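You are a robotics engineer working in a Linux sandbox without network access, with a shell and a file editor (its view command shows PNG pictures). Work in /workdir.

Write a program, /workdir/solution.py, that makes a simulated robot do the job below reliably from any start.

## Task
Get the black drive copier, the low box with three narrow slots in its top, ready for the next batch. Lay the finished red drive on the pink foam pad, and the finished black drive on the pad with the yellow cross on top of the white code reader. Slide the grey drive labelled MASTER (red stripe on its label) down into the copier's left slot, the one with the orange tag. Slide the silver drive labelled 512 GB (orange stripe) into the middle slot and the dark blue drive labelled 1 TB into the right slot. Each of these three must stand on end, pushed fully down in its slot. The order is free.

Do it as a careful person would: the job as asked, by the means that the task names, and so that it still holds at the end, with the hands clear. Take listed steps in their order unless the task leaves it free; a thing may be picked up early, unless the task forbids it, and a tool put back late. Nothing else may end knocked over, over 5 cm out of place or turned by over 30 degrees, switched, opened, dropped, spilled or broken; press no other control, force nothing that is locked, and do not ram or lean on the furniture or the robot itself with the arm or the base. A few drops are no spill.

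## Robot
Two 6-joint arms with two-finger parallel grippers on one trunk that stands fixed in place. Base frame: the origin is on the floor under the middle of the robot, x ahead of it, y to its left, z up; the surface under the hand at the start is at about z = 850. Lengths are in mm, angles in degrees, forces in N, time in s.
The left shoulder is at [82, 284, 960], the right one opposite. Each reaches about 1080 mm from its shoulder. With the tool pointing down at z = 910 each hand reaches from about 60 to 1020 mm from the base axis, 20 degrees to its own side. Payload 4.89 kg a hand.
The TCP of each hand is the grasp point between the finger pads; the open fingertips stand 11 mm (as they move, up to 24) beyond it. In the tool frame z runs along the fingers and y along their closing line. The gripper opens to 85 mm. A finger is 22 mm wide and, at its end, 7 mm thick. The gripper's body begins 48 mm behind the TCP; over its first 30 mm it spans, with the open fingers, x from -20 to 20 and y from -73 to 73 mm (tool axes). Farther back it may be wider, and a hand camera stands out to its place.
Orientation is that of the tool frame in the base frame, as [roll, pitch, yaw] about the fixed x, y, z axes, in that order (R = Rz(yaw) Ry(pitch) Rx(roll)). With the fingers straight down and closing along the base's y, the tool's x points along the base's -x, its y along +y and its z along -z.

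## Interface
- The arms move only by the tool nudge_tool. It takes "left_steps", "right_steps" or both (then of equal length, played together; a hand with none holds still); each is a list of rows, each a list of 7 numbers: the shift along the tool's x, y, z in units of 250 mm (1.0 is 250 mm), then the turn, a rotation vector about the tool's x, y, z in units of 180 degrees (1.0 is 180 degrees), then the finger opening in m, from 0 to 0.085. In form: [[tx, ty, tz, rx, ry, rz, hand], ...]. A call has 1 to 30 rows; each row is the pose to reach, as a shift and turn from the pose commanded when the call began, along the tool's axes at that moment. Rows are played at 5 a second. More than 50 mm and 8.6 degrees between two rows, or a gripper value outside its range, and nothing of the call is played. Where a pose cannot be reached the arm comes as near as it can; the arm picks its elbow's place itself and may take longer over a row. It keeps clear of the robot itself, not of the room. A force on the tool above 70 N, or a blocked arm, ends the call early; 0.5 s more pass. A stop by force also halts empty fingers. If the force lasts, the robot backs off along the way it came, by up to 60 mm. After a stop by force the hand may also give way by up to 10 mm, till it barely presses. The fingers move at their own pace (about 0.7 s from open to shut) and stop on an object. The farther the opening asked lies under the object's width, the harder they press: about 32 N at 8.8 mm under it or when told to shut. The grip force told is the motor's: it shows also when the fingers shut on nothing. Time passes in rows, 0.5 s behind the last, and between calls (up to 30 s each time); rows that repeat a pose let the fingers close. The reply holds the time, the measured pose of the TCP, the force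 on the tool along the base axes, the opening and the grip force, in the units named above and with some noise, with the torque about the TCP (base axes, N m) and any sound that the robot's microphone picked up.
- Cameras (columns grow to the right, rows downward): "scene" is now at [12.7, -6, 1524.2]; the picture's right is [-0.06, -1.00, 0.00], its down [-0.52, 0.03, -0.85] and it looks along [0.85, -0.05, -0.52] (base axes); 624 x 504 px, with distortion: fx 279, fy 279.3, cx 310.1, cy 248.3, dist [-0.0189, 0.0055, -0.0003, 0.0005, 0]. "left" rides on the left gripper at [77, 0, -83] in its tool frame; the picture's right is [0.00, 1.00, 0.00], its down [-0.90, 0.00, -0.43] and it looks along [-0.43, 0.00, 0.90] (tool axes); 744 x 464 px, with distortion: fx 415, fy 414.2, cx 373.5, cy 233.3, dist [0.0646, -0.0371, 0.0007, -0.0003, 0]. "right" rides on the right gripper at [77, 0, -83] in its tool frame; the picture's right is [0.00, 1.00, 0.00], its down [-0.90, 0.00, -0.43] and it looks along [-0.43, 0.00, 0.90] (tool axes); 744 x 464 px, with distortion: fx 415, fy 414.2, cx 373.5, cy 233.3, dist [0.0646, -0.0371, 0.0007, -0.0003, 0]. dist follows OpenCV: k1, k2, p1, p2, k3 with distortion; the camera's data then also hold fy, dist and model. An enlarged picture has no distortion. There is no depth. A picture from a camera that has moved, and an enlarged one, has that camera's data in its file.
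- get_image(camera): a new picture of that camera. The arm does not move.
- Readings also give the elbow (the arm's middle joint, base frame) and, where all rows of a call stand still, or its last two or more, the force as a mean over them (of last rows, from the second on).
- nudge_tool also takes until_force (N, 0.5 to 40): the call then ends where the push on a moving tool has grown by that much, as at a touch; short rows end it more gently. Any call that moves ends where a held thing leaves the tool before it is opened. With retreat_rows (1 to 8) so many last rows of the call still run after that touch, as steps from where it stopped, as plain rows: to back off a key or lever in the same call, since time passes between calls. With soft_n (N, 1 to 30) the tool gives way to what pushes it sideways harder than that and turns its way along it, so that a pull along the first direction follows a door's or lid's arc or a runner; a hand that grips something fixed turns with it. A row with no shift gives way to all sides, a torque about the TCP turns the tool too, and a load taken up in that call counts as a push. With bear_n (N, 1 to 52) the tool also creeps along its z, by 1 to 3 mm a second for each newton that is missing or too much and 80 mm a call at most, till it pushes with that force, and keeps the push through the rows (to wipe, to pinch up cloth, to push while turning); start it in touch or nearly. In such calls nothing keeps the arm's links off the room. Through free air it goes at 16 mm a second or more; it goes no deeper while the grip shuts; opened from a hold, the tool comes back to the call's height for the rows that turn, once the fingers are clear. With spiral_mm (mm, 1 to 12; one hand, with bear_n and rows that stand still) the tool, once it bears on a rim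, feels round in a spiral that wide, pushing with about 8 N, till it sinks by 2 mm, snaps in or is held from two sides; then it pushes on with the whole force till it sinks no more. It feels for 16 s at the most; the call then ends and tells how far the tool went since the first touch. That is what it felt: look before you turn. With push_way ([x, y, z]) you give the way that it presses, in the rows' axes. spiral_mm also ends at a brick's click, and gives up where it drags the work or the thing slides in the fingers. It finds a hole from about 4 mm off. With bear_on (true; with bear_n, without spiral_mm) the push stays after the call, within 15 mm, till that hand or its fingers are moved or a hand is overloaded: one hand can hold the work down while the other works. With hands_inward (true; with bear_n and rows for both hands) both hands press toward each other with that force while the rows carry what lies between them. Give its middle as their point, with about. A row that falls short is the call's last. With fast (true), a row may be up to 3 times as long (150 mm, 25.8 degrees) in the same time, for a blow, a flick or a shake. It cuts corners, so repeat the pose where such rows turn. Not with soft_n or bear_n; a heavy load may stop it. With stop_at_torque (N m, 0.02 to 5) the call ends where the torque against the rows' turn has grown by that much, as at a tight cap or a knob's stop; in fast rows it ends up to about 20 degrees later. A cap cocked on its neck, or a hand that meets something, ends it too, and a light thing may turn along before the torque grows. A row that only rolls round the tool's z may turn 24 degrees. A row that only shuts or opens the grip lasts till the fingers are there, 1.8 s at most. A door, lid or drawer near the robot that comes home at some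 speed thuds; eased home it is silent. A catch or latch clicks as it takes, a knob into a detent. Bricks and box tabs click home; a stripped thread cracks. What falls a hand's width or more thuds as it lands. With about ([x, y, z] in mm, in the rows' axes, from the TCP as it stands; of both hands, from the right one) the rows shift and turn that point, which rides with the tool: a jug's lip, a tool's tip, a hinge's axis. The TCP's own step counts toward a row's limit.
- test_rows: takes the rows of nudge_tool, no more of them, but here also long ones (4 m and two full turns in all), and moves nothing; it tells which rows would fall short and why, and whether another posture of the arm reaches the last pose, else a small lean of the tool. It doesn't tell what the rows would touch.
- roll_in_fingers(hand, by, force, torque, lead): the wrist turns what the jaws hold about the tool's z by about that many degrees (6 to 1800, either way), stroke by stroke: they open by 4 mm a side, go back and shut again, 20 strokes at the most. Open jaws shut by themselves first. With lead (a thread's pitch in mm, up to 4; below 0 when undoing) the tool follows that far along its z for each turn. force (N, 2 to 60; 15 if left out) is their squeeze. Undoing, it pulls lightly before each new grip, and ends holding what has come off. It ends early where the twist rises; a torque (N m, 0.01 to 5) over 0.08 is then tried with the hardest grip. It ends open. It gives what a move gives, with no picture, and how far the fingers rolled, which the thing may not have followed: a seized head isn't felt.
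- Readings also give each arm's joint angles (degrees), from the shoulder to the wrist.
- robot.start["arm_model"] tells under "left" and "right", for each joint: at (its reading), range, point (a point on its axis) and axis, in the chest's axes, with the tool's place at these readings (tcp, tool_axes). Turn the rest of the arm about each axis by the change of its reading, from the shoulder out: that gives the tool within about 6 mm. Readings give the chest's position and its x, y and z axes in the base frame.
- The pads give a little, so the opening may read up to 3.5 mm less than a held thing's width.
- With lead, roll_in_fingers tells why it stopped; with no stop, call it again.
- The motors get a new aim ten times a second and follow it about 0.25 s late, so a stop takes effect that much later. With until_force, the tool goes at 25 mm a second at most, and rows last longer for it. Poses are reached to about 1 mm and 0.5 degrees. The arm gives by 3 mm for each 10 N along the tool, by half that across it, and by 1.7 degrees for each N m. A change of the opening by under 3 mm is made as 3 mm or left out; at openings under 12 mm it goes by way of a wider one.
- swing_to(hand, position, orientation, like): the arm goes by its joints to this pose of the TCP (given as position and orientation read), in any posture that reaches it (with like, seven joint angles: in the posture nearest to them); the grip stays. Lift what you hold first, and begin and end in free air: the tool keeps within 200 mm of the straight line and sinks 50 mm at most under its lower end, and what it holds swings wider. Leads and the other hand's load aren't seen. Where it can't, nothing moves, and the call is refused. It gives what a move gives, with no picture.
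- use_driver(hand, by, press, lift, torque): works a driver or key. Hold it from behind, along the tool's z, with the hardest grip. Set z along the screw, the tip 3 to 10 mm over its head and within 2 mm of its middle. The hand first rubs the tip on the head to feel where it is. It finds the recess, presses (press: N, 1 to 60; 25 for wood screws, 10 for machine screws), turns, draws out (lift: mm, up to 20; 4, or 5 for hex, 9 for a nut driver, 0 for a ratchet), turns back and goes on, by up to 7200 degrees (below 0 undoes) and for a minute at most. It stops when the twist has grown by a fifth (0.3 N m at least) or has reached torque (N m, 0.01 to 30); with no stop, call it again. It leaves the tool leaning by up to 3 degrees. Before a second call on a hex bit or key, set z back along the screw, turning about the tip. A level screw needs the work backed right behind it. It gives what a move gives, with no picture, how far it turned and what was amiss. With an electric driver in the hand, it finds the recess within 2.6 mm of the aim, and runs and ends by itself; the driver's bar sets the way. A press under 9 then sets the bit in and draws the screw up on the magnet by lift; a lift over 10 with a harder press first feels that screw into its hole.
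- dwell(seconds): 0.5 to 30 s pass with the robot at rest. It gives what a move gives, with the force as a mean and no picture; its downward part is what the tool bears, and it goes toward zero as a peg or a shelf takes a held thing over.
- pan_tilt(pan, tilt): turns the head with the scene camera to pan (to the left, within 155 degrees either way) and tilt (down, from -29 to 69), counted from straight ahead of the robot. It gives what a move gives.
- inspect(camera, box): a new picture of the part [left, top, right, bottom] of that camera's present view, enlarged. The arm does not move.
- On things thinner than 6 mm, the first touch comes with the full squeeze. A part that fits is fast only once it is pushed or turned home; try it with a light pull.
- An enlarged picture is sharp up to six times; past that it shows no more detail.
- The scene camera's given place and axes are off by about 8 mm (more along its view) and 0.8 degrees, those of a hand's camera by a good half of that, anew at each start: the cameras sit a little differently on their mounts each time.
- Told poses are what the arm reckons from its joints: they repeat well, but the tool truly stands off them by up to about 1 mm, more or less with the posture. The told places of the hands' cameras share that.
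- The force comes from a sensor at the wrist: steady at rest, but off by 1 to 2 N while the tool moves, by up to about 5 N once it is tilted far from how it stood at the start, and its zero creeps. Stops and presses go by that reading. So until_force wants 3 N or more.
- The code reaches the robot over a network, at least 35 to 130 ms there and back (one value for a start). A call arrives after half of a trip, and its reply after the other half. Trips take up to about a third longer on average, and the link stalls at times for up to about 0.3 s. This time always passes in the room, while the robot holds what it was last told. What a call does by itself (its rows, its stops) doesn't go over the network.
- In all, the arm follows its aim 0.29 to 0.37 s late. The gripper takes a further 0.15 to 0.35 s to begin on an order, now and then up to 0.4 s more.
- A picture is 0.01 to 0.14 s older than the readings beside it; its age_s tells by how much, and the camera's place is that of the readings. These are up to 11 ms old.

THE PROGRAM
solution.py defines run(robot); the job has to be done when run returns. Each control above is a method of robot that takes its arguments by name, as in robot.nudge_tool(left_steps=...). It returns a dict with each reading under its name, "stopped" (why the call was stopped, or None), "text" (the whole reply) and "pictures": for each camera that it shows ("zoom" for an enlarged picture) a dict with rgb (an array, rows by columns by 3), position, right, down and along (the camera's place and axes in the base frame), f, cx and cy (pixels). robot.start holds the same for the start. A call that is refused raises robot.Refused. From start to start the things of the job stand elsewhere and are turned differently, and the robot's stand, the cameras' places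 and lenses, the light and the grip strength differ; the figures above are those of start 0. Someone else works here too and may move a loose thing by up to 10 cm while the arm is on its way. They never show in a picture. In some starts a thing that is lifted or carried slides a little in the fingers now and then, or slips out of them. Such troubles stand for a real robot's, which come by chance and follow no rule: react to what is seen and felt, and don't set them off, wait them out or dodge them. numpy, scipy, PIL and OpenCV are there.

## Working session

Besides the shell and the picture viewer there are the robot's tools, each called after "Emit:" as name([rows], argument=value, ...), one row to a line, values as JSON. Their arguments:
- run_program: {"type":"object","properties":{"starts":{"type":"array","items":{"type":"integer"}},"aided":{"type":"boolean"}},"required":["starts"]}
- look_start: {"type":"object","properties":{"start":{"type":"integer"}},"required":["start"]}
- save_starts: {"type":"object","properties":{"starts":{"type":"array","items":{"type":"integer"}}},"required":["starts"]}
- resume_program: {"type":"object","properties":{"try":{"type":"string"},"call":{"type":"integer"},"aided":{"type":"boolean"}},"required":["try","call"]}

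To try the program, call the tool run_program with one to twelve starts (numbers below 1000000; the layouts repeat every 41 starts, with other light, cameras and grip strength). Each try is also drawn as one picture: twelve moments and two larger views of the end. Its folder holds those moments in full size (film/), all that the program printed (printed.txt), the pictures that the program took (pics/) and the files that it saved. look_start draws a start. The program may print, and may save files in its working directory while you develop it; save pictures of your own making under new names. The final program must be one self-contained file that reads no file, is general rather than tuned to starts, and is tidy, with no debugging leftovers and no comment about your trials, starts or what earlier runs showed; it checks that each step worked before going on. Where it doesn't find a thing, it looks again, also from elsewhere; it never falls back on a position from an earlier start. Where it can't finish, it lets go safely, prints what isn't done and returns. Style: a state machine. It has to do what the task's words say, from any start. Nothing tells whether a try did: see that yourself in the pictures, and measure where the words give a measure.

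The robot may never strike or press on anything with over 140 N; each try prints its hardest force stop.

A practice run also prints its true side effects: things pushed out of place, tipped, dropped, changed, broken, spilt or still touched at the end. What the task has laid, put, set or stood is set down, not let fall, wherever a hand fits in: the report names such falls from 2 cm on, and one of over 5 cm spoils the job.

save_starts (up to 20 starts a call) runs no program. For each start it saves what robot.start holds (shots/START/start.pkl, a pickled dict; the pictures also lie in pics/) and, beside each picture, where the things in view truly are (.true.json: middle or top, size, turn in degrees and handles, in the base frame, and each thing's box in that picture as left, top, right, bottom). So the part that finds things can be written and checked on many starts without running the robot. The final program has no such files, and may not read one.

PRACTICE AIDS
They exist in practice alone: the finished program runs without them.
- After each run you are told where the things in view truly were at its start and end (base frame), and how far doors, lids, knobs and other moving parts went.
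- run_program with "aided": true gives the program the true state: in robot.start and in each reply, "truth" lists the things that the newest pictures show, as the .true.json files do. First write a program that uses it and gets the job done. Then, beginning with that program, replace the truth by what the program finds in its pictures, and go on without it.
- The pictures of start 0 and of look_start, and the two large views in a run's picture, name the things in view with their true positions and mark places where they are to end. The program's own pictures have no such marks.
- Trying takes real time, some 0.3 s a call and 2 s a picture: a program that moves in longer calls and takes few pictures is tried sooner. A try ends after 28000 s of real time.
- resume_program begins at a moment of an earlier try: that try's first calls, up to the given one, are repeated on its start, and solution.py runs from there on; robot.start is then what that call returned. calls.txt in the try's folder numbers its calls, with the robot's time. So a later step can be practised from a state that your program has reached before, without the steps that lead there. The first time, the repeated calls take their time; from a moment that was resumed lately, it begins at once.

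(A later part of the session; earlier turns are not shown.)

View /workdir/view/a.png

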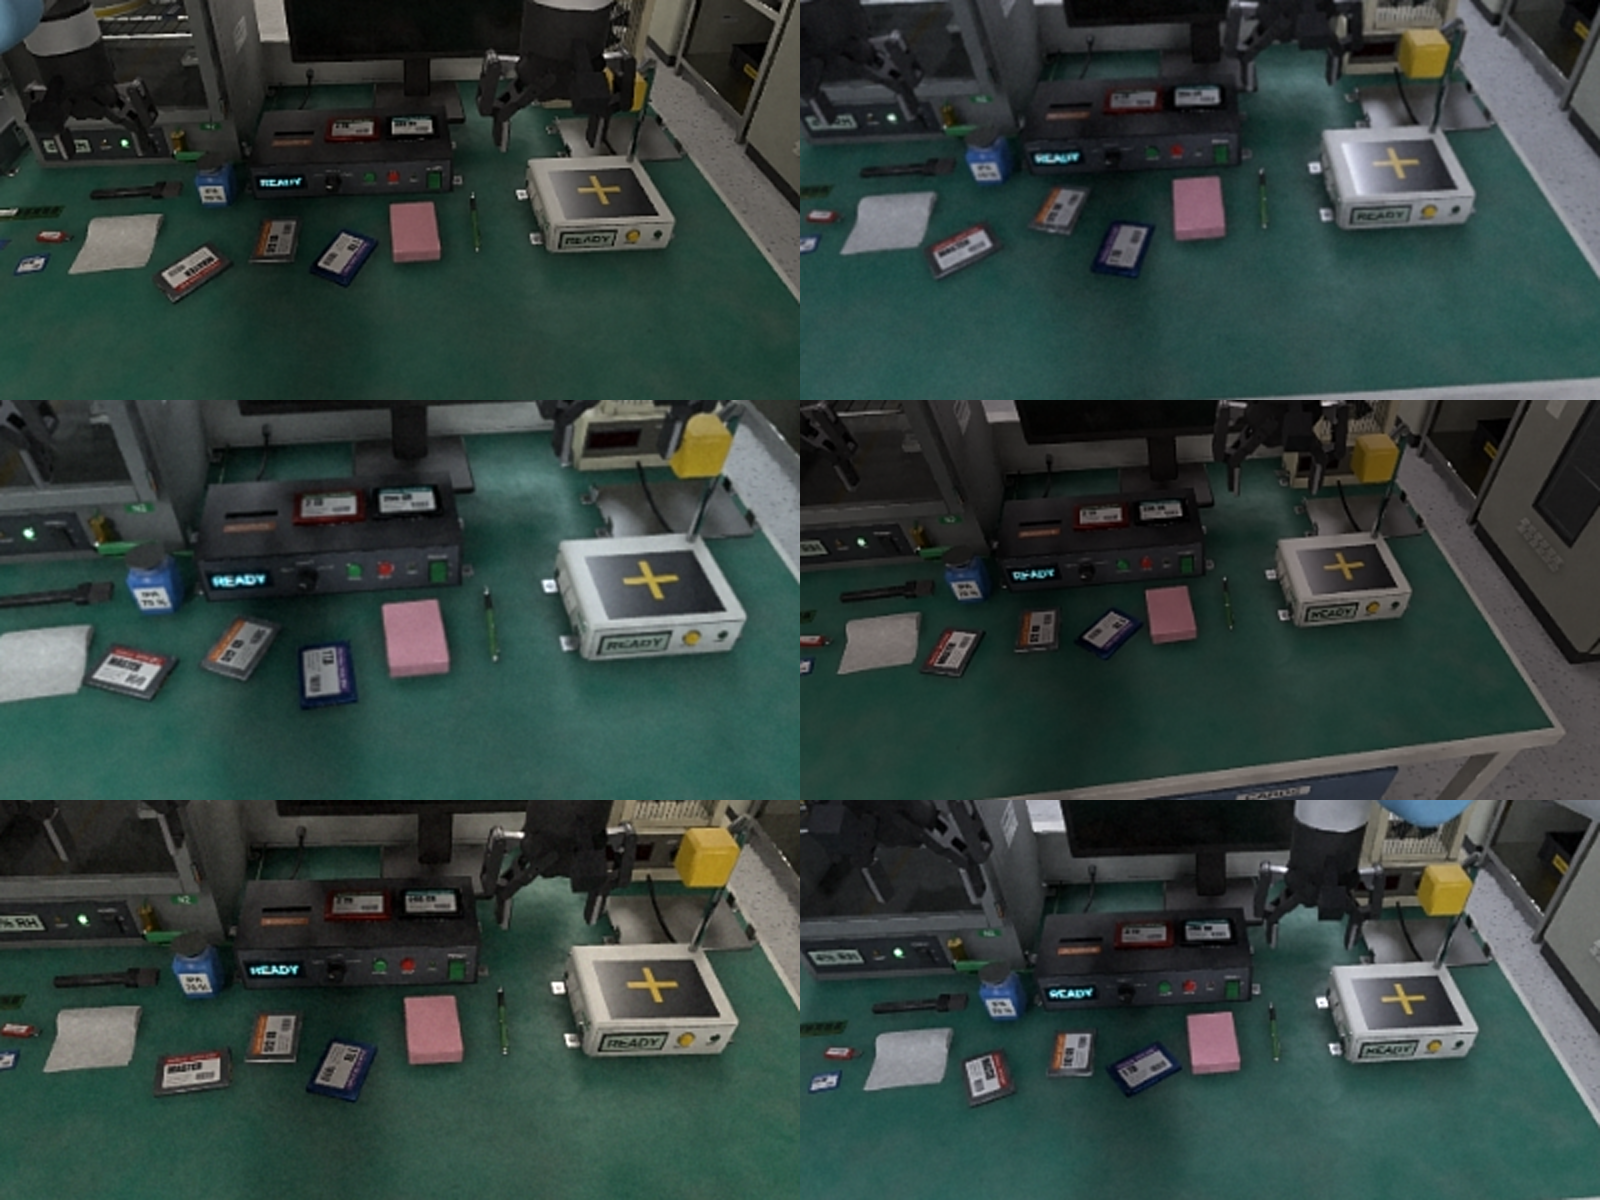

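```bash
cd /workdir; cat > dev/base.py <<'E'
import numpy as np, cv2, pickle, time
from scipy.spatial.transform import Rotation as Rot
DOWN=np.diag([-1.,1.,-1.])
def rz(d): return Rot.from_euler('z',d,degrees=True).as_matrix()
def ry(d): return Rot.from_euler('y',d,degrees=True).as_matrix()
def rx(d): return Rot.from_euler('x',d,degrees=True).as_matrix()
class B:
    def __init__(s,robot):
        s.r=robot; s.last=robot.start; s.grip={'left':.085,'right':.085}; s.log=[]
    def pose(s,h):
        return Rot.from_euler('xyz',s.last[h+'_orientation'],degrees=True).as_matrix(),np.array(s.last[h+'_position'],float)
    def move(s,h,R,p,grip=None,step=45,turn=8,**kw):
        if grip is not None: s.grip[h]=grip
        R0,p0=s.pose(h)
        d=R0.T@(np.array(p,float)-p0); w=Rot.from_matrix(R0.T@R).as_rotvec(degrees=True)
        n=int(max(1,np.ceil(np.linalg.norm(d)/step),np.ceil(np.linalg.norm(w)/turn)))
        rows=[[*map(float,d*k/n/250),*map(float,w*k/n/180),s.grip[h]] for k in range(1,n+1)]
        t=time.time()
        s.last=s.r.nudge_tool(**{h+'_steps':rows[:30]},**kw)
        R1,p1=s.pose(h)
        print('move',h,np.round(p,1),'err',(p1-p).round(1),Rot.from_matrix(R1@R.T).as_rotvec(degrees=True).round(2),s.last['stopped'],'F',s.last[h+'_contact_force'],'g',s.last[h+'_grip_width'],s.last[h+'_grip_force'],'J',s.last[h+'_joint angles'],'t',s.last['time_s'],list(s.last['pictures']),round(time.time()-t,1))
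        if n>30 and not s.last['stopped']: return s.move(h,R,p,grip,step,turn,**kw)
        return s.last
    def pic(s,c,box=None):
        r=s.r.get_image(camera=c) if box is None else s.r.inspect(camera=c,box=box)
        s.log.append((c,dict(s.last,pictures=None),r)); return r
    def save(s):
        pickle.dump(s.log,open('log.pkl','wb'))
E
cat dev/base.py - > solution.py <<'E'
def run(robot):
    b=B(robot)
    b.move('right',DOWN,[380,-420,1200])
    print(b.last['text'])
    b.move('left',DOWN,[400,420,1200])
    b.last=robot.pan_tilt(pan=0,tilt=40)
    r=b.pic('scene'); print(r.keys(), r['text'])
    r=b.pic('scene',[180,150,460,330]); print(r['text'], {k:(v if k!='rgb' else v.shape) for k,v in r['pictures']['zoom'].items()})
    r=b.pic('scene',[225,205,335,275])
    b.move('right',ry(-30)@DOWN,[520,-340,1130]); b.pic('right')
    b.move('right',rz(-50)@ry(-35)@DOWN,[540,-180,1130]); b.pic('right')
    b.move('right',DOWN,[380,-420,1200])
    b.move('left',DOWN,[560,200,1050]); b.pic('left')
    b.move('left',ry(-15)@DOWN,[740,73,1080]); b.pic('left')
    r=b.pic('left',[400,100,744,320]); print(r['text'], {k:(v if k!='rgb' else v.shape) for k,v in r['pictures']['zoom'].items()})
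    b.move('left',ry(-45)@DOWN,[700,73,1150]); b.pic('left')
    b.move('left',ry(-45)@DOWN,[700,200,1150]); b.pic('left')
    b.move('left',ry(-35)@DOWN,[560,195,950]); b.pic('left')
    b.save()
E
```

```text
(no output)
```

Emit:
run_program(starts=[0], aided=true)

```text
start 0: the program ran to its end; ended at 22 s after 22 calls; force stops 0; side effects: none; picture: runs/003_start0/film.png
truly, at the start (base frame, mm): solid-state drive middle [863.0, 73.0, 935.0], turned -90.0 degrees; antistatic foam pad middle [668.0, -30.0, 863.0]; solid-state drive middle [863.0, -37.0, 935.0], turned -90.0 degrees; code reader pad top [685.0, -341.0, 912.0], turned -90.0 degrees; solid-state drive middle [611.0, 315.0, 855.0], turned 135.0 degrees; solid-state drive middle [669.0, 195.0, 855.0], turned -1.0 degrees; solid-state drive middle [627.0, 83.0, 855.0], turned 151.0 degrees; cleanroom wiper middle [677.0, 459.0, 853.0], its own corners [[621.0, 510.0, 851.0], [619.0, 505.0, 851.0], [624.0, 503.0, 852.0], [631.0, 507.0, 854.0]], 30% lying open; solvent dispenser middle [780.0, 314.0, 894.0], turned -90.0 degrees; desiccator door middle [880.0, 496.0, 1114.0], turned to 0.0 degrees (shut 0.0, open 105.0); desiccator nitrogen valve middle [847.0, 365.0, 900.0], turned to -0.0 degrees (shut 0.0, open 90.0); memory card middle [642.0, 575.0, 852.0], turned -80.0 degrees; antistatic brush middle [801.0, 470.0, 857.0], turned -87.0 degrees; flash drive middle [697.0, 564.0, 855.0], turned -98.0 degrees; desiccator power switch middle [883.0, 467.0, 896.0], turned to 7.0 degrees (shut -7.0, open 7.0); drive copier mode dial middle [760.0, 107.0, 891.0], turned to -60.0 degrees (shut -60.0, open 60.0)
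truly, at the end (base frame, mm): solid-state drive middle [863.0, 73.0, 935.0], turned -90.0 degrees; antistatic foam pad middle [668.0, -30.0, 863.0]; solid-state drive middle [863.0, -37.0, 935.0], turned -90.0 degrees; code reader pad top [685.0, -341.0, 912.0], turned -90.0 degrees; solid-state drive middle [611.0, 315.0, 855.0], turned 135.0 degrees; solid-state drive middle [669.0, 195.0, 855.0], turned -1.0 degrees; solid-state drive middle [627.0, 83.0, 855.0], turned 151.0 degrees; drive copier mode dial middle [760.0, 107.0, 891.0], turned to -60.0 degrees (shut -60.0, open 60.0); solvent dispenser middle [780.0, 314.0, 894.0], turned -90.0 degrees; drive copier start button middle [767.0, 43.0, 896.0], slid to -0.0 (shut 0.0, open 2.0); drive copier stop button middle [767.0, 1.0, 896.0], slid to -0.0 (shut 0.0, open 2.0); cleanroom wiper middle [677.0, 459.0, 853.0], its own corners [[621.0, 510.0, 851.0], [619.0, 505.0, 851.0], [624.0, 503.0, 852.0], [631.0, 507.0, 854.0]], 30% lying open; desiccator nitrogen valve middle [847.0, 365.0, 900.0], turned to -0.0 degrees (shut 0.0, open 90.0); drive copier power switch middle [764.0, -72.0, 885.0], turned to 7.0 degrees (shut -7.0, open 7.0); pen middle [692.0, -136.0, 855.0], turned -4.0 degrees; antistatic brush middle [801.0, 470.0, 857.0], turned -87.0 degrees
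truly, parts that move: desiccator door turns from 0 (shut) to 105 (open) degrees: 0 at the start, 0 to 0 on the way, 0 at the end; desiccator nitrogen valve turns from 0 (shut) to 90 (open) degrees: -0 at the start, -0 to -0 on the way, -0 at the end; desiccator power switch turns from -7 (shut) to 7 (open) degrees: 7 at the start, 7 to 7 on the way, 7 at the end; drive copier mode dial turns from -60 (shut) to 60 (open) degrees: -60 at the start, -60 to -60 on the way, -60 at the end; code reader scan button slides from 0 (shut) to 2 (open) mm: -0 at the start, -0 to -0 on the way, -0 at the end; drive copier power switch turns from -7 (shut) to 7 (open) degrees: 7 at the start, 7 to 7 on the way, 7 at the end; drive copier stop button slides from 0 (shut) to 2 (open) mm: -0 at the start, -0 to -0 on the way, -0 at the end; drive copier start button slides from 0 (shut) to 2 (open) mm: -0 at the start, -0 to -0 on the way, -0 at the end
torque: [0.0, 0.02, -0.02]
right_grip_width: 85.1
right_grip_force: 0.1
right_joint angles: [-25.0, -26.5, 0.0, 101.5, 75.0, 89.7, -25.1]
right_elbow: [-108.9, -334.2, 1340.0]
right joints allow a turn about the tool's z of: [200.0, -150.0]
chest position: [-0.1, 0.1, 959.9]
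chest axes: [[1.0, -0.0001, 0.0], [0.0001, 1.0, 0.0], [0.0, 0.0, 1.0]]
head pan, tilt: [-3.5, 31.3]
move left [ 400  420 1200] err [ 0.6  0.2 -0.1] [-0.1 -0.2 -0. ] None F [-0.3, 0.0, 0.5] g 85.1 0.1 J [-23.3, -23.4, 0.0, 99.9, 76.6, 89.8, -23.4] t 4.2 [] 1.6
dict_keys(['stopped', 'text', 'taken', 'truth', 'pictures']) taken
2.22 times; it has an f, cx and cy of its own {'position': array([7.0000e+00, 1.0000e-01, 1.5095e+03]), 'right': array([ 0.0014, -1.    ,  0.    ]), 'down': array([-0.6436, -0.0009, -0.7654]), 'along': array([ 0.7654,  0.0011, -0.6436]), 'f': 618.0, 'cx': 289.9, 'cy': 269.9, 'age_s': 0.063, 'rgb': (503, 624, 3)}
move right [ 520 -340 1130] err [-0.3 -0.1  0.1] [ 0.09  0.5  -0.15] None F [0.1, 0.6, -0.2] g 85.1 0.0 J [-9.3, -20.7, 0.0, 120.3, 128.7, 85.5, -7.9] t 7.3 [] 1.3
move right [ 540 -180 1130] err [-0.1  0.1 -0.1] [-0.25 -0.32  0.36] None F [0.0, 0.7, -0.5] g 85.1 0.2 J [26.8, 2.7, 0.0, 98.2, 110.4, 124.3, 73.6] t 9.6 [] 1.8
move right [ 380 -420 1200] err [-1.4  0.7 -1.3] [ 0.5 -0.4 -0.3] None F [0.4, -0.2, 0.6] g 85.1 0.0 J [-25.3, -26.8, 0.0, 101.9, 75.2, 89.3, -25.0] t 12.1 [] 1.9
move left [ 560  200 1050] err [-1.3  0.   0.1] [ 0.2  0.2 -0. ] None F [-0.4, 0.3, 0.4] g 85.1 0.0 J [9.6, 6.5, 0.0, 96.8, 103.1, 90.1, 9.6] t 14.3 [] 1.9
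move left [ 740   73 1080] err [ 0.1 -0.3  0.9] [-0.29  0.1   0.02] None F [-0.5, 1.2, 0.2] g 85.1 0.0 J [18.4, 29.4, 0.0, 66.4, 110.1, 94.4, 17.9] t 16.2 [] 1.5
2.11 times; it has an f, cx and cy of its own {'position': array([ 645.2,   73.5, 1141.4]), 'right': array([ 1.0e-04,  1.0e+00, -7.2e-03]), 'down': array([0.7605, 0.0046, 0.6493]), 'along': array([ 0.6493, -0.0056, -0.7605]), 'f': 873.6, 'cx': -35.5, 'cy': 279.5, 'age_s': 0.071, 'rgb': (462, 744, 3)}
move left [ 700   73 1150] err [0.4 0.9 0.5] [ 0.07 -0.2  -0.13] None F [-0.7, 2.2, 0.9] g 85.1 0.0 J [23.1, 16.2, 0.0, 90.8, 149.8, 106.1, 16.6] t 18.1 [] 1.3
move left [ 700  200 1150] err [-0.8 -0.4 -0.3] [-0.  0. -0.] None F [-0.9, 2.2, 0.8] g 85.1 0.1 J [10.2, 8.0, 0.0, 101.4, 154.0, 97.2, 7.3] t 19.8 [] 1.3
move left [560 195 950] err [ 0.6 -0.5  0. ] [-0.08 -0.3   0.04] None F [-0.4, 2.1, 0.6] g 85.1 0.0 J [13.6, 7.8, 0.0, 130.0, 172.3, 97.8, 11.3] t 21.8 [] 1.6
```

```bash
cd /workdir; ls -R runs/003_start0 | head -70; head -30 runs/003_start0/printed.txt; cat > dev/mont.py <<'E'
import cv2,sys,numpy as np
out=sys.argv[1]; n=int(sys.argv[2]); fs=sys.argv[3:]
ims=[cv2.imread(f) for f in fs]
H=max(i.shape[0] for i in ims); W=max(i.shape[1] for i in ims)
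ims=[cv2.copyMakeBorder(i,0,H-i.shape[0],0,W-i.shape[1],cv2.BORDER_CONSTANT) for i in ims]
for i,f in zip(ims,fs): cv2.putText(i,f.split('/')[-1][:-4],(3,14),0,.45,(0,255,255),1)
while len(ims)%n: ims.append(ims[0]*0)
cv2.imwrite(out,np.vstack([np.hstack(ims[i:i+n]) for i in range(0,len(ims),n)]))
E
cd runs/003_start0/pics; python3 /workdir/dev/mont.py /workdir/view/a.png 2 $(ls *.png | grep -v ^000 | sed -n 2,5p);  python3 /workdir/dev/mont.py /workdir/view/b.png 2 $(ls *.png | grep -v ^000| sed -n 6,11p)
```

```text
runs/003_start0:
calls.txt
film
film.png
log.pkl
pics
printed.txt
solution.py

runs/003_start0/film:
00_0s.png
01_0s.png
02_5s.png
03_5s.png
04_5s.png
05_5s.png
06_12s.png
07_12s.png
08_18s.png
09_18s.png
10_22s.png
11_22s.png

runs/003_start0/pics:
000_left.json
000_left.png
000_right.json
000_right.png
000_scene.json
000_scene.png
005_scene.json
005_scene.png
006_zoom.json
006_zoom.png
007_zoom.json
007_zoom.png
009_right.json
009_right.png
011_right.json
011_right.png
015_left.json
015_left.png
017_left.json
017_left.png
018_zoom.json
018_zoom.png
021_left.json
021_left.png
023_left.json
023_left.png
025_left.json
025_left.png
move right [ 380 -420 1200] err [-0.7  0.   0.1] [ 0.2 -0.2  0. ] None F [0.1, 0.0, 0.3] g 85.1 0.1 J [-25.0, -26.5, 0.0, 101.5, 75.0, 89.7, -25.1] t 2.2 [] 1.8
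time_s: 2.2
left_position: [597.6, 369.4, 1103.8]
left_orientation: [-180.0, 0.0, -180.0]
left_contact_force: [-0.2, 0.2, 0.4]
left_torque: [-0.02, -0.04, 0.01]
left_grip_width: 85.1
left_grip_force: 0.0
left_joint angles: [-9.0, 4.5, 0.0, 91.1, 95.5, 90.0, -9.0]
left_elbow: [94.0, 417.9, 1384.0]
right_position: [379.3, -420.0, 1200.1]
right_orientation: [179.8, 0.2, 180.0]
right_contact_force: [0.1, 0.0, 0.3]
right_torque: [0.0, 0.02, -0.02]
right_grip_width: 85.1
right_grip_force: 0.1
right_joint angles: [-25.0, -26.5, 0.0, 101.5, 75.0, 89.7, -25.1]
right_elbow: [-108.9, -334.2, 1340.0]
right joints allow a turn about the tool's z of: [200.0, -150.0]
chest position: [-0.1, 0.1, 959.9]
chest axes: [[1.0, -0.0001, 0.0], [0.0001, 1.0, 0.0], [0.0, 0.0, 1.0]]
head pan, tilt: [-3.5, 31.3]
move left [ 400  420 1200] err [ 0.6  0.2 -0.1] [-0.1 -0.2 -0. ] None F [-0.3, 0.0, 0.5] g 85.1 0.1 J [-23.3, -23.4, 0.0, 99.9, 76.6, 89.8, -23.4] t 4.2 [] 1.6
dict_keys(['stopped', 'text', 'taken', 'truth', 'pictures']) taken
2.22 times; it has an f, cx and cy of its own {'position': array([7.0000e+00, 1.0000e-01, 1.5095e+03]), 'right': array([ 0.0014, -1.    ,  0.    ]), 'down': array([-0.6436, -0.0009, -0.7654]), 'along': array([ 0.7654,  0.0011, -0.6436]), 'f': 618.0, 'cx': 289.9, 'cy': 269.9, 'age_s': 0.063, 'rgb': (503, 624, 3)}
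move right [ 520 -340 1130] err [-0.3 -0.1  0.1] [ 0.09  0.5  -0.15] None F [0.1, 0.6, -0.2] g 85.1 0.0 J [-9.3, -20.7, 0.0, 120.3, 128.7, 85.5, -7.9] t 7.3 [] 1.3
move right [ 540 -180 1130] err [-0.1  0.1 -0.1] [-0.25 -0.32  0.36] None F [0.0, 0.7, -0.5] g 85.1 0.2 J [26.8, 2.7, 0.0, 98.2, 110.4, 124.3, 73.6] t 9.6 [] 1.8
move right [ 380 -420 1200] err [-1.4  0.7 -1.3] [ 0.5 -0.4 -0.3] None F [0.4, -0.2, 0.6] g 85.1 0.0 J [-25.3, -26.8, 0.0, 101.9, 75.2, 89.3, -25.0] t 12.1 [] 1.9
move left [ 560  200 1050] err [-1.3  0.   0.1] [ 0.2  0.2 -0. ] None F [-0.4, 0.3, 0.4] g 85.1 0.0 J [9.6, 6.5, 0.0, 96.8, 103.1, 90.1, 9.6] t 14.3 [] 1.9
move left [ 740   73 1080] err [ 0.1 -0.3  0.9] [-0.29  0.1   0.02] None F [-0.5, 1.2, 0.2] g 85.1 0.0 J [18.4, 29.4, 0.0, 66.4, 110.1, 94.4, 17.9] t 16.2 [] 1.5
```

View /workdir/view/a.png

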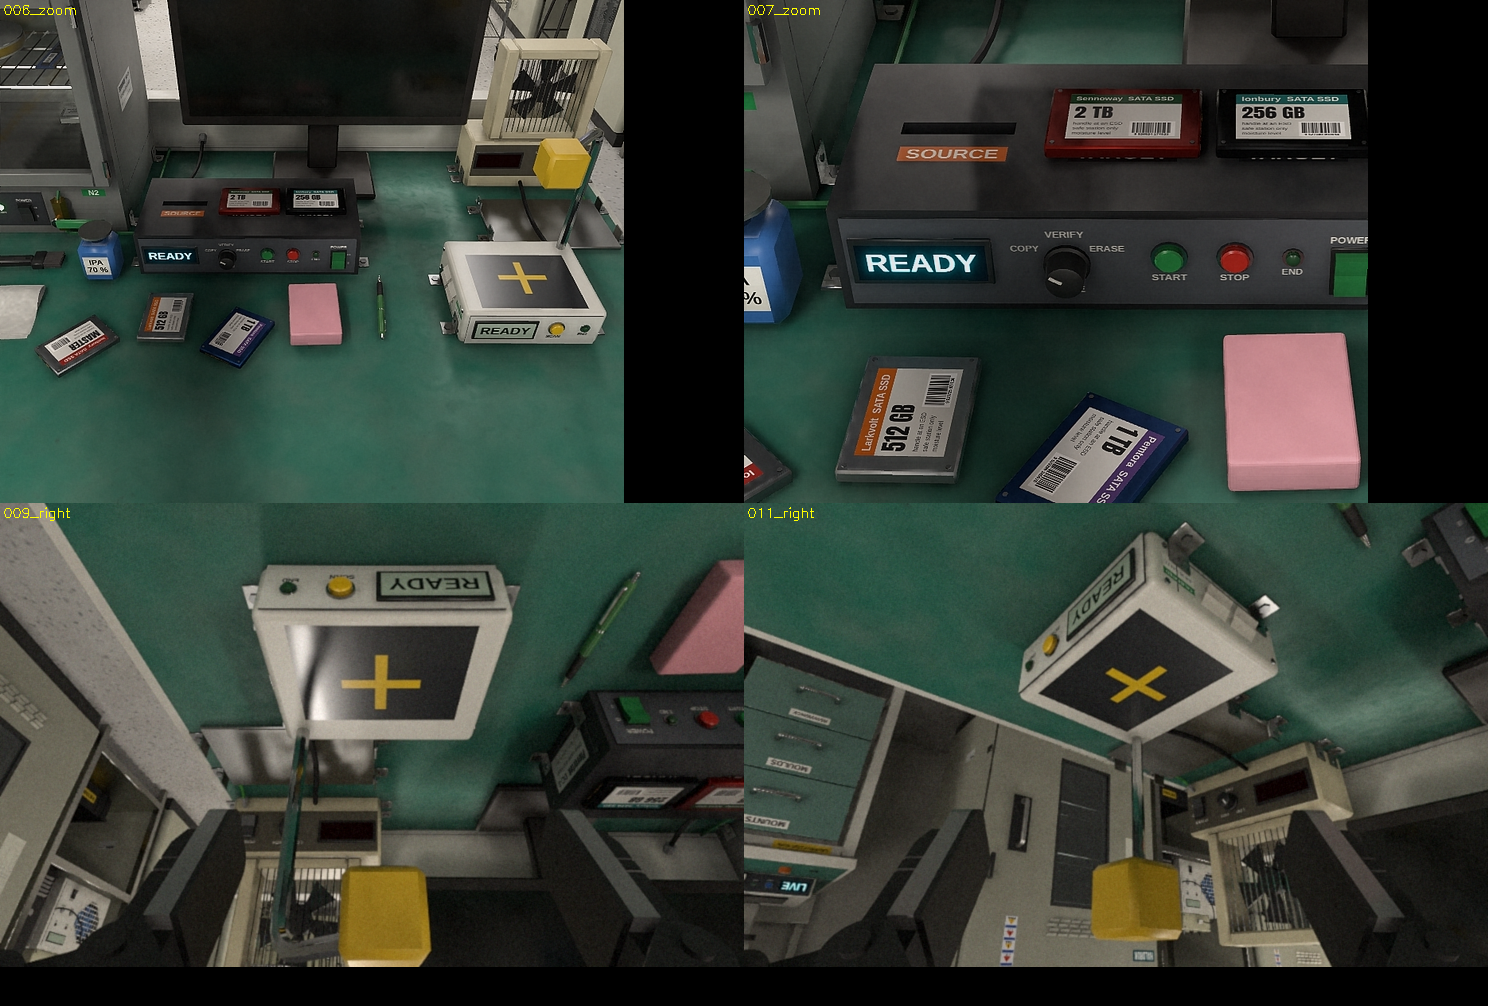

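View /workdir/view/b.png

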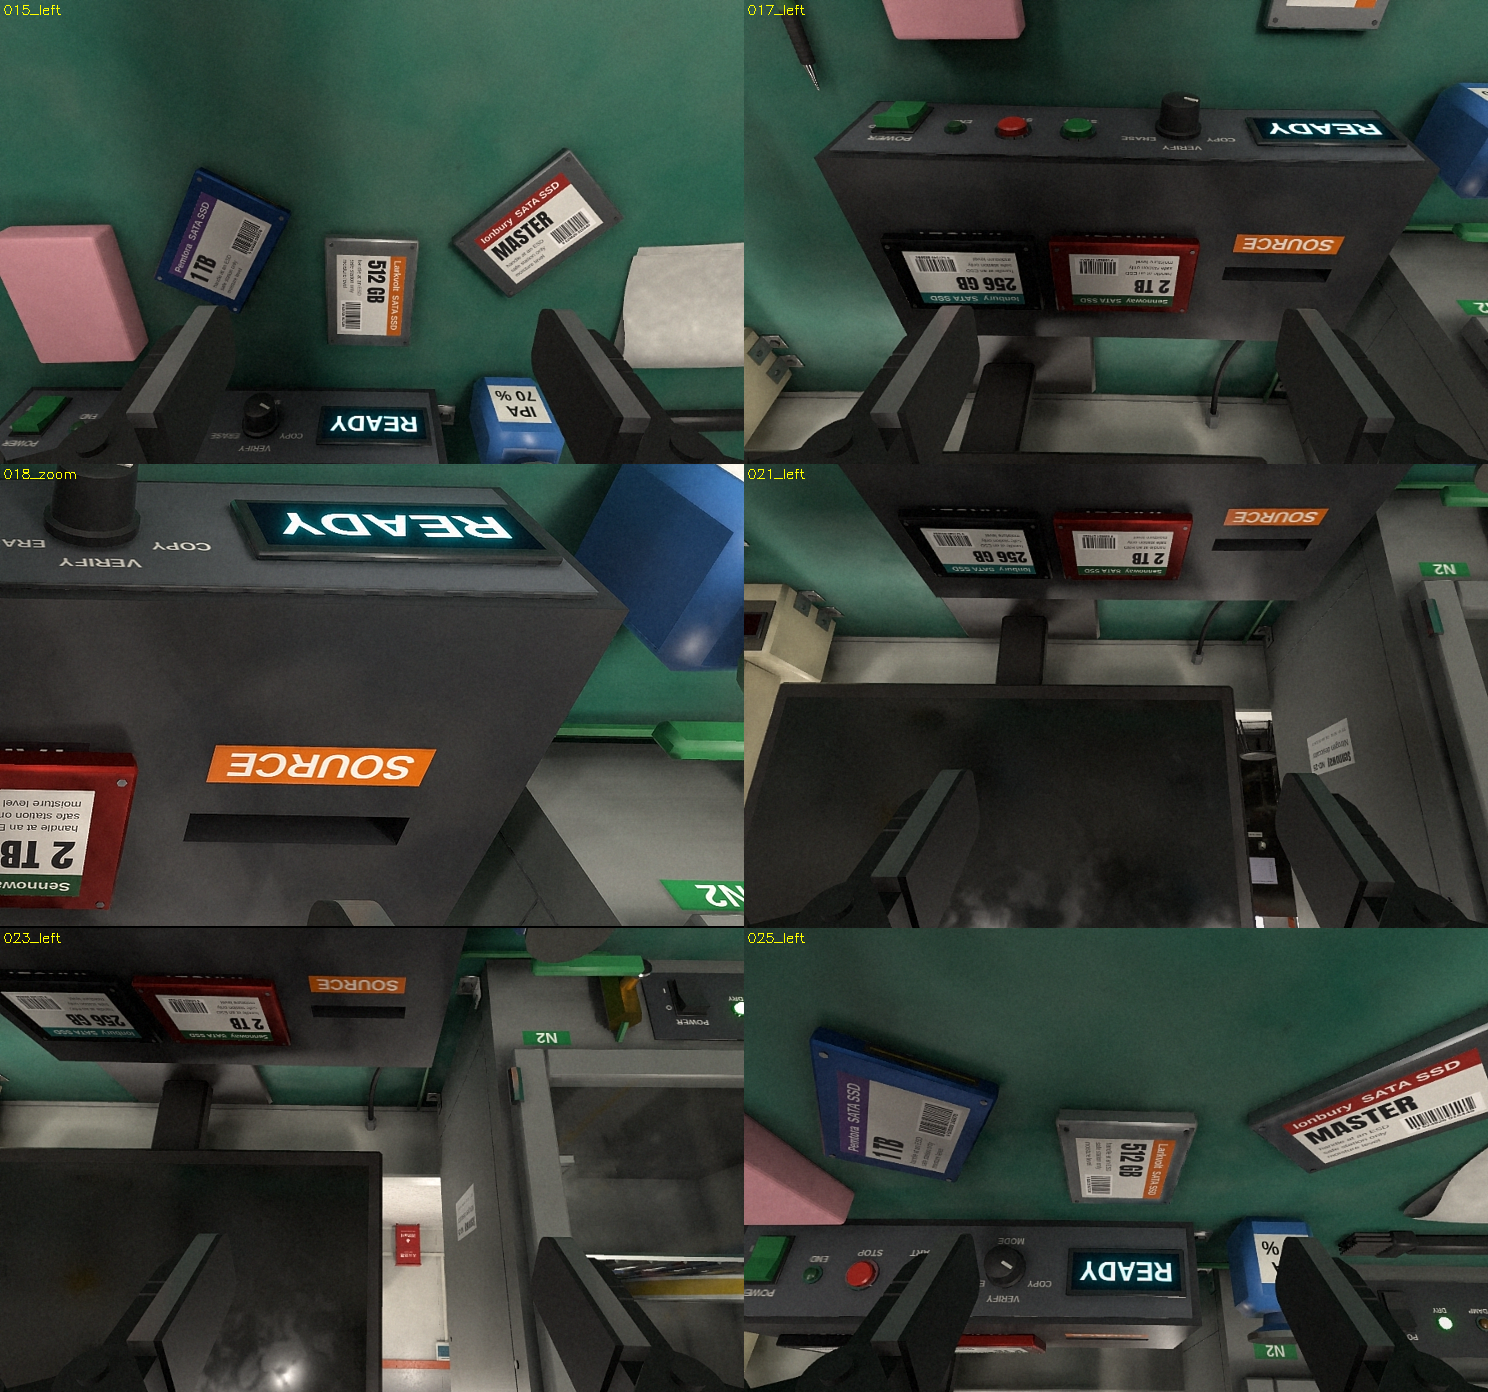

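```bash
cd /workdir; cat > dev/cam.py <<'E'
import json,numpy as np,cv2
class Cam:
    def __init__(s,d):
        if isinstance(d,str):
            f=d; d=json.load(open(f+'.json')); d['rgb']=cv2.imread(f+'.png')[...,::-1].copy()
        s.p=np.array(d['position'],float); s.R=np.array([d['right'],d['down'],d['along']],float).T
        s.K=np.array([[d['f'],0,d['cx']],[0,d.get('fy',d['f']),d['cy']],[0,0,1]]); s.D=np.array(d.get('dist',[0]*5),float); s.rgb=d['rgb']
    def ray(s,uv):
        n=cv2.undistortPoints(np.array(uv,float).reshape(-1,1,2),s.K,s.D).reshape(-1,2)
        r=np.c_[n,np.ones(len(n))]@s.R.T
        return r/np.linalg.norm(r,axis=1)[:,None]
    def plane(s,uv,z):
        r=s.ray(uv); return s.p+r*((z-s.p[2])/r[:,2])[:,None]
    def proj(s,P):
        q=(np.array(P,float).reshape(-1,3)-s.p)@s.R
        return cv2.projectPoints(q,np.zeros(3),np.zeros(3),s.K,s.D)[0].reshape(-1,2)
def tri(*obs):
    A=np.zeros((3,3));b=np.zeros(3)
    for c,uv in obs:
        r=c.ray(uv)[0]; M=np.eye(3)-np.outer(r,r); A+=M; b+=M@c.p
    P=np.linalg.solve(A,b)
    return P.round(1),[np.round(c.proj(P)[0]-uv,1) for c,uv in obs]
E
python3 - <<'E'
import sys; sys.path.insert(0,'dev')
from cam import *
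P='runs/003_start0/pics/'
z6,z7,r9,r11,l15,l17,l21,l23,s5=[Cam(P+n) for n in('006_zoom','007_zoom','009_right','011_right','015_left','017_left','021_left','023_left','005_scene')]
print('yellow c',tri((z6,(561,163)),(r9,(385,415)),(r11,(392,397))))
print('cross',tri((z6,(522,277)),(r9,(381,181)),(r11,(393,181))))
print('pole top',tri((z6,(598,133)),(r9,(283,440))))
print('pole foot',z6.plane((563,247),910),r9.plane((303,230),910))
print('reader top',z6.plane([(443,241),(574,241),(606,315),(458,316)],910))
print('mon BL',tri((z6,(181,125)),(l21,(489,222)),(l23,(382,224))))
print('mon BR',tri((z6,(464,124)),(l21,(35,219))))
print('copier top',l17.plane([(71,158),(695,168),(163,336),(590,340)],930))
print('desic',tri((l21,(700,105)),(l23,(546,110)),(z6,(93,192))))
print('desic side',l23.plane([(441,175),(485,50)],850), z6.plane([(152,150),(122,230)],850))
print('table',s5.plane([(100,372),(500,352)],850))
E
python3 dev/mont.py view/a.png 2 runs/003_start0/pics/005_scene.png runs/003_start0/film/11_22s.png
```

```text
yellow c (array([ 688.4, -336. , 1110.4]), [array([-3.4,  1.5]), array([-4.2,  2.7]), array([-1.4,  1.4])])
cross (array([ 693.4, -335.3,  914.6]), [array([-3.2,  2.4]), array([-1.9,  3.4]), array([-2.3,  1.8])])
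pole top (array([ 763.7, -411.6, 1112.6]), [array([-2.3,  1.4]), array([-3.4,  3.2])])
pole foot [[ 776.66209101 -429.40076949  910.        ]] [[ 770.40966391 -415.17866957  910.        ]]
reader top [[ 791.96701844 -243.12230986  910.        ]
 [ 792.25972626 -452.19932646  910.        ]
 [ 623.37703288 -437.40715964  910.        ]
 [ 621.10968381 -231.73923385  910.        ]]
mon BL (array([1057.1,  208.5,  976.2]), [array([-2.6,  0.6]), array([-2.9, -0.1]), array([-1.2,  0.9])])
mon BR (array([1051.4, -320.5,  977.6]), [array([0.3, 2.5]), array([1.3, 3.9])])
copier top [[ 769.49708138 -100.37569777  930.        ]
 [ 774.79979781  256.09415948  930.        ]
 [ 938.41703877 -103.45747517  930.        ]
 [ 940.89994142  252.03267827  930.        ]]
desic (array([870. , 330.9, 950.2]), [array([ 2.2, -0.1]), array([-7.7,  1.5]), array([-2.7,  0.6])])
desic side [[1169.35617059  305.17484623  850.        ]
 [ 911.12213841  307.48284923  850.        ]] [[1192.46138337  299.02978501  850.        ]
 [ 902.23628363  302.93345211  850.        ]]
table [[ 324.792095    510.38161962  850.        ]
 [ 379.23032435 -485.99974753  850.        ]]
```

View /workdir/runs/003_start0/film.png

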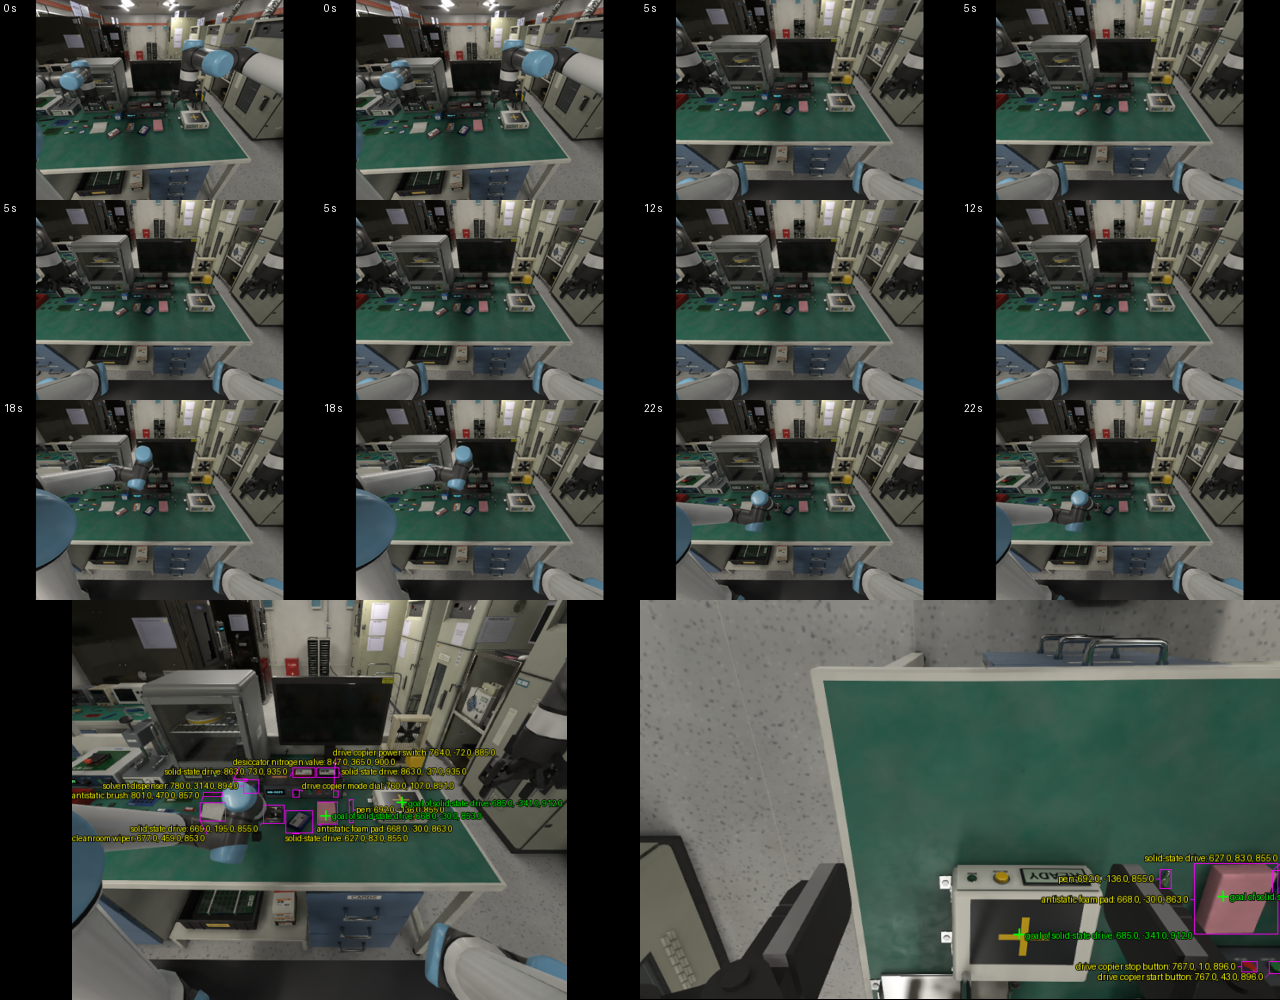

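```bash
cd /workdir; cat dev/base.py - > solution.py <<'E'
def O(psi,tau): return rz(psi)@ry(tau)@DOWN
def look(b,h,psi,tau,target,dist,roll=0):
    R=rz(psi)@rx(roll)@ry(tau)@DOWN
    d=np.array([-0.30,0,0.954])
    p=np.array(target)-R@(np.array([77,0,-83])+dist*d)
    b.move(h,R,p); return b.pic(h)
def drives(r): 
    t=r['truth']; t=t['things'] if isinstance(t,dict) else t
    return [x for x in t if 'solid' in x['name'] or 'slot' in x['name']]
def run(robot):
    b=B(robot)
    b.move('right',DOWN,[380,-420,1200])
    b.last=robot.pan_tilt(pan=0,tilt=45)
    for a in ((0,0),(-60,10),(0,-20),(60,10),(0,40)):
        look(b,'left',*a,[650,190,860],260)
    b.move('left',O(0,0),[450,150,900])
    for i in range(3): b.move('left',O(0,0),[450,150,900])
    b.move('right',O(90,-55),[450,-130,1020]); b.pic('right')
    b.move('left',O(90,0),[450,150,900]); b.pic('right')
    b.move('right',O(-50,-45),[520,-160,1040]); b.pic('right')
    b.move('right',O(-50,-62),[520,-160,1060]); b.pic('right')
    b.move('right',DOWN,[380,-420,1200])
    for g in (.085,.078,.070):
        b.move('left',O(0,0),[450,150,875],grip=g)
        b.move('left',O(0,0),[450,150,855],until_force=4,step=2)
        b.last=robot.dwell(seconds=.5); print(b.last['left_position'],b.last['left_contact_force'])
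    b.move('left',O(0,0),[450,150,900])
    b.move('left',O(0,45),[450,150,880])
    b.move('left',O(0,45),[450,150,855],until_force=4,step=2); print(b.last['text'])
    b.move('left',O(0,45),[450,150,900],grip=.08)
    # blue drive: vertical grip, turn, tilted grip
    b.move('left',O(-29,0),[627,83,940]); print(drives(b.pic('left')))
    b.move('left',O(-29,0),[627,83,890])
    b.move('left',O(-29,0),[627,83,869],until_force=6,step=5)
    b.move('left',O(-29,0),[627,83,869],grip=.058)
    b.move('left',O(-29,0),[627,83,890]);  print(drives(b.pic('left')))
    b.move('left',O(0,0),[470,150,890])
    b.move('left',O(0,0),[470,150,860],until_force=4,step=3)
    R,p=b.pose('left'); b.move('left',R,p,grip=.082)
    b.move('left',O(0,0),[470,150,910])
    b.move('left',O(0,45),[500,150,910]); r=b.pic('left'); print(drives(r))
    b.move('left',O(0,45),[500,150,871],until_force=6,step=5)
    R,p=b.pose('left'); b.move('left',R,p,grip=.058)
    b.move('left',O(0,45),[500,150,900]); print(drives(b.pic('left')))
    b.move('left',O(0,0),[500,150,960])
    b.move('left',O(0,-45),[550,150,1040]); print(drives(b.pic('left')))
    b.move('left',O(0,-45),[863,183,1040]); print(drives(b.pic('left')))
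    b.move('left',O(0,-45),[863,183,1040])
    b.move('left',O(0,-45),[863,183,960],until_force=8,step=4); print(b.last['text']); print(drives(b.pic('left')))
    R,p=b.pose('left'); b.move('left',R,p,grip=.085)
    b.move('left',O(0,-45),[810,183,1030]); print(drives(b.pic('left')))
    b.move('left',O(0,0),[810,130,1130]); print(drives(b.pic('left')))
    b.save()
E
```

```text
(no output)
```

Emit:
run_program(starts=[0], aided=true)

```text
start 0: the program ran to its end; ended at 98 s after 68 calls; force stops 0; side effects: none; picture: runs/004_start0/film.png
truly, at the start (base frame, mm): solid-state drive middle [863.0, 73.0, 935.0], turned -90.0 degrees; antistatic foam pad middle [668.0, -30.0, 863.0]; solid-state drive middle [863.0, -37.0, 935.0], turned -90.0 degrees; code reader pad top [685.0, -341.0, 912.0], turned -90.0 degrees; solid-state drive middle [611.0, 315.0, 855.0], turned 135.0 degrees; solid-state drive middle [669.0, 195.0, 855.0], turned -1.0 degrees; solid-state drive middle [627.0, 83.0, 855.0], turned 151.0 degrees; cleanroom wiper middle [677.0, 459.0, 853.0], its own corners [[621.0, 510.0, 851.0], [619.0, 505.0, 851.0], [624.0, 503.0, 852.0], [631.0, 507.0, 854.0]], 30% lying open; solvent dispenser middle [780.0, 314.0, 894.0], turned -90.0 degrees; desiccator door middle [880.0, 496.0, 1114.0], turned to 0.0 degrees (shut 0.0, open 105.0); desiccator nitrogen valve middle [847.0, 365.0, 900.0], turned to -0.0 degrees (shut 0.0, open 90.0); memory card middle [642.0, 575.0, 852.0], turned -80.0 degrees; antistatic brush middle [801.0, 470.0, 857.0], turned -87.0 degrees; flash drive middle [697.0, 564.0, 855.0], turned -98.0 degrees; desiccator power switch middle [883.0, 467.0, 896.0], turned to 7.0 degrees (shut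 -7.0, open 7.0); drive copier mode dial middle [760.0, 107.0, 891.0], turned to -60.0 degrees (shut -60.0, open 60.0)
truly, at the end (base frame, mm): solid-state drive middle [863.0, 73.0, 935.0], turned -90.0 degrees; antistatic foam pad middle [668.0, -30.0, 863.0]; solid-state drive middle [863.0, -37.0, 935.0], turned -90.0 degrees; code reader pad top [685.0, -341.0, 912.0], turned -90.0 degrees; solid-state drive middle [611.0, 315.0, 855.0], turned 135.0 degrees; drive copier source slot top [864.0, 183.0, 890.0], turned -90.0 degrees; solid-state drive middle [669.0, 195.0, 855.0], turned -1.0 degrees; solid-state drive middle [882.0, 184.0, 980.0], turned 0.0 degrees; drive copier mode dial middle [760.0, 107.0, 891.0], turned to -60.0 degrees (shut -60.0, open 60.0); drive copier start button middle [767.0, 43.0, 896.0], slid to -0.0 (shut 0.0, open 2.0); drive copier stop button middle [767.0, 1.0, 896.0], slid to -0.0 (shut 0.0, open 2.0); solvent dispenser middle [780.0, 314.0, 894.0], turned -90.0 degrees; monitor middle [1074.0, -58.0, 1074.0], turned -90.0 degrees; drive copier power switch middle [764.0, -72.0, 885.0], turned to 7.0 degrees (shut -7.0, open 7.0); desiccator nitrogen valve middle [847.0, 365.0, 900.0], turned to -0.0 degrees (shut 0.0, open 90.0); memory module middle [1041.0, 402.0, 1122.0], turned -2.0 degrees
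truly, parts that move: desiccator door turns from 0 (shut) to 105 (open) degrees: 0 at the start, 0 to 0 on the way, 0 at the end; desiccator nitrogen valve turns from 0 (shut) to 90 (open) degrees: -0 at the start, -0 to -0 on the way, -0 at the end; desiccator power switch turns from -7 (shut) to 7 (open) degrees: 7 at the start, 7 to 7 on the way, 7 at the end; drive copier mode dial turns from -60 (shut) to 60 (open) degrees: -60 at the start, -60 to -60 on the way, -60 at the end; drive copier start button slides from 0 (shut) to 2 (open) mm: -0 at the start, -0 to -0 on the way, -0 at the end; drive copier stop button slides from 0 (shut) to 2 (open) mm: -0 at the start, -0 to -0 on the way, -0 at the end; drive copier power switch turns from -7 (shut) to 7 (open) degrees: 7 at the start, 7 to 7 on the way, 7 at the end; test bench cards drawer slides from 0 (shut) to 380 (open) mm: 0 at the start, 0 to 0 on the way, 0 at the end
, {'name': 'solid-state drive', 'centre': [611.0, 315.0, 855.0], 'size': [100.0, 70.0, 10.0], 'yaw': 135.0, 'tilt': 0, 'foot_top_z': [850.0, 859.0]}, {'name': 'solid-state drive', 'centre': [669.0, 195.0, 855.0], 'size': [100.0, 70.0, 10.0], 'yaw': -1.0, 'tilt': 0, 'foot_top_z': [850.0, 859.0]}, {'name': 'solid-state drive', 'centre': [881.0, 184.0, 980.0], 'size': [100.0, 70.0, 10.0], 'yaw': 0.0, 'tilt': 92, 'foot_top_z': [930.0, 1030.0]}]
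move left [ 862.6  183.  1013.7] err [0.  0.1 0.1] [0.  0.4 0.3] None F [-0.3, 2.3, 1.3] g 84.8 0.0 J [9.1, 35.6, 0.0, 83.4, 163.6, 96.5, 6.5] t 94.3 [] 1.6
move left [ 810  183 1030] err [ 0.7 -0.1 -0.6] [0. 0. 0.] None F [-0.4, 2.6, 0.2] g 84.8 0.0 J [9.9, 28.8, 0.0, 92.3, 165.6, 97.1, 7.1] t 95.4 [] 1.3
[{'name': 'solid-state drive', 'centre': [863.0, 73.0, 935.0], 'size': [100.0, 70.0, 10.0], 'yaw': -90.0, 'tilt': 0, 'foot_top_z': [930.0, 939.0]}, {'name': 'solid-state drive', 'centre': [863.0, -37.0, 935.0], 'size': [100.0, 70.0, 10.0], 'yaw': -90.0, 'tilt': 0, 'foot_top_z': [930.0, 939.0]}, {'name': 'solid-state drive', 'centre': [611.0, 315.0, 855.0], 'size': [100.0, 70.0, 10.0], 'yaw': 135.0, 'tilt': 0, 'foot_top_z': [850.0, 859.0]}, {'name': 'solid-state drive', 'centre': [669.0, 195.0, 855.0], 'size': [100.0, 70.0, 10.0], 'yaw': -1.0, 'tilt': 0, 'foot_top_z': [850.0, 859.0]}, {'name': 'solid-state drive', 'centre': [883.0, 184.0, 980.0], 'size': [100.0, 70.0, 10.0], 'yaw': -180.0, 'tilt': 89, 'foot_top_z': [930.0, 1030.0]}]
move left [ 810  130 1130] err [-0.4  0.7  0.1] [ 0.1 -0.1  0.1] None F [-0.2, -0.1, 0.7] g 84.8 0.2 J [11.5, 49.9, 0.0, 19.5, 69.5, 90.2, 11.7] t 97.7 [] 2.5
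[{'name': 'solid-state drive', 'centre': [863.0, 73.0, 935.0], 'size': [100.0, 70.0, 10.0], 'yaw': -90.0, 'tilt': 0, 'foot_top_z': [930.0, 939.0]}, {'name': 'solid-state drive', 'centre': [863.0, -37.0, 935.0], 'size': [100.0, 70.0, 10.0], 'yaw': -90.0, 'tilt': 0, 'foot_top_z': [930.0, 939.0]}, {'name': 'solid-state drive', 'centre': [611.0, 315.0, 855.0], 'size': [100.0, 70.0, 10.0], 'yaw': 135.0, 'tilt': 0, 'foot_top_z': [850.0, 859.0]}, {'name': 'drive copier source slot', 'top': [864.0, 183.0, 890.0], 'size': [75.0, 14.0], 'yaw': -90.0}, {'name': 'solid-state drive', 'centre': [669.0, 195.0, 855.0], 'size': [100.0, 70.0, 10.0], 'yaw': -1.0, 'tilt': 0, 'foot_top_z': [850.0, 859.0]}, {'name': 'solid-state drive', 'centre': [882.0, 184.0, 980.0], 'size': [100.0, 70.0, 10.0], 'yaw': -180.0, 'tilt': 90, 'foot_top_z': [930.0, 1030.0]}]
```

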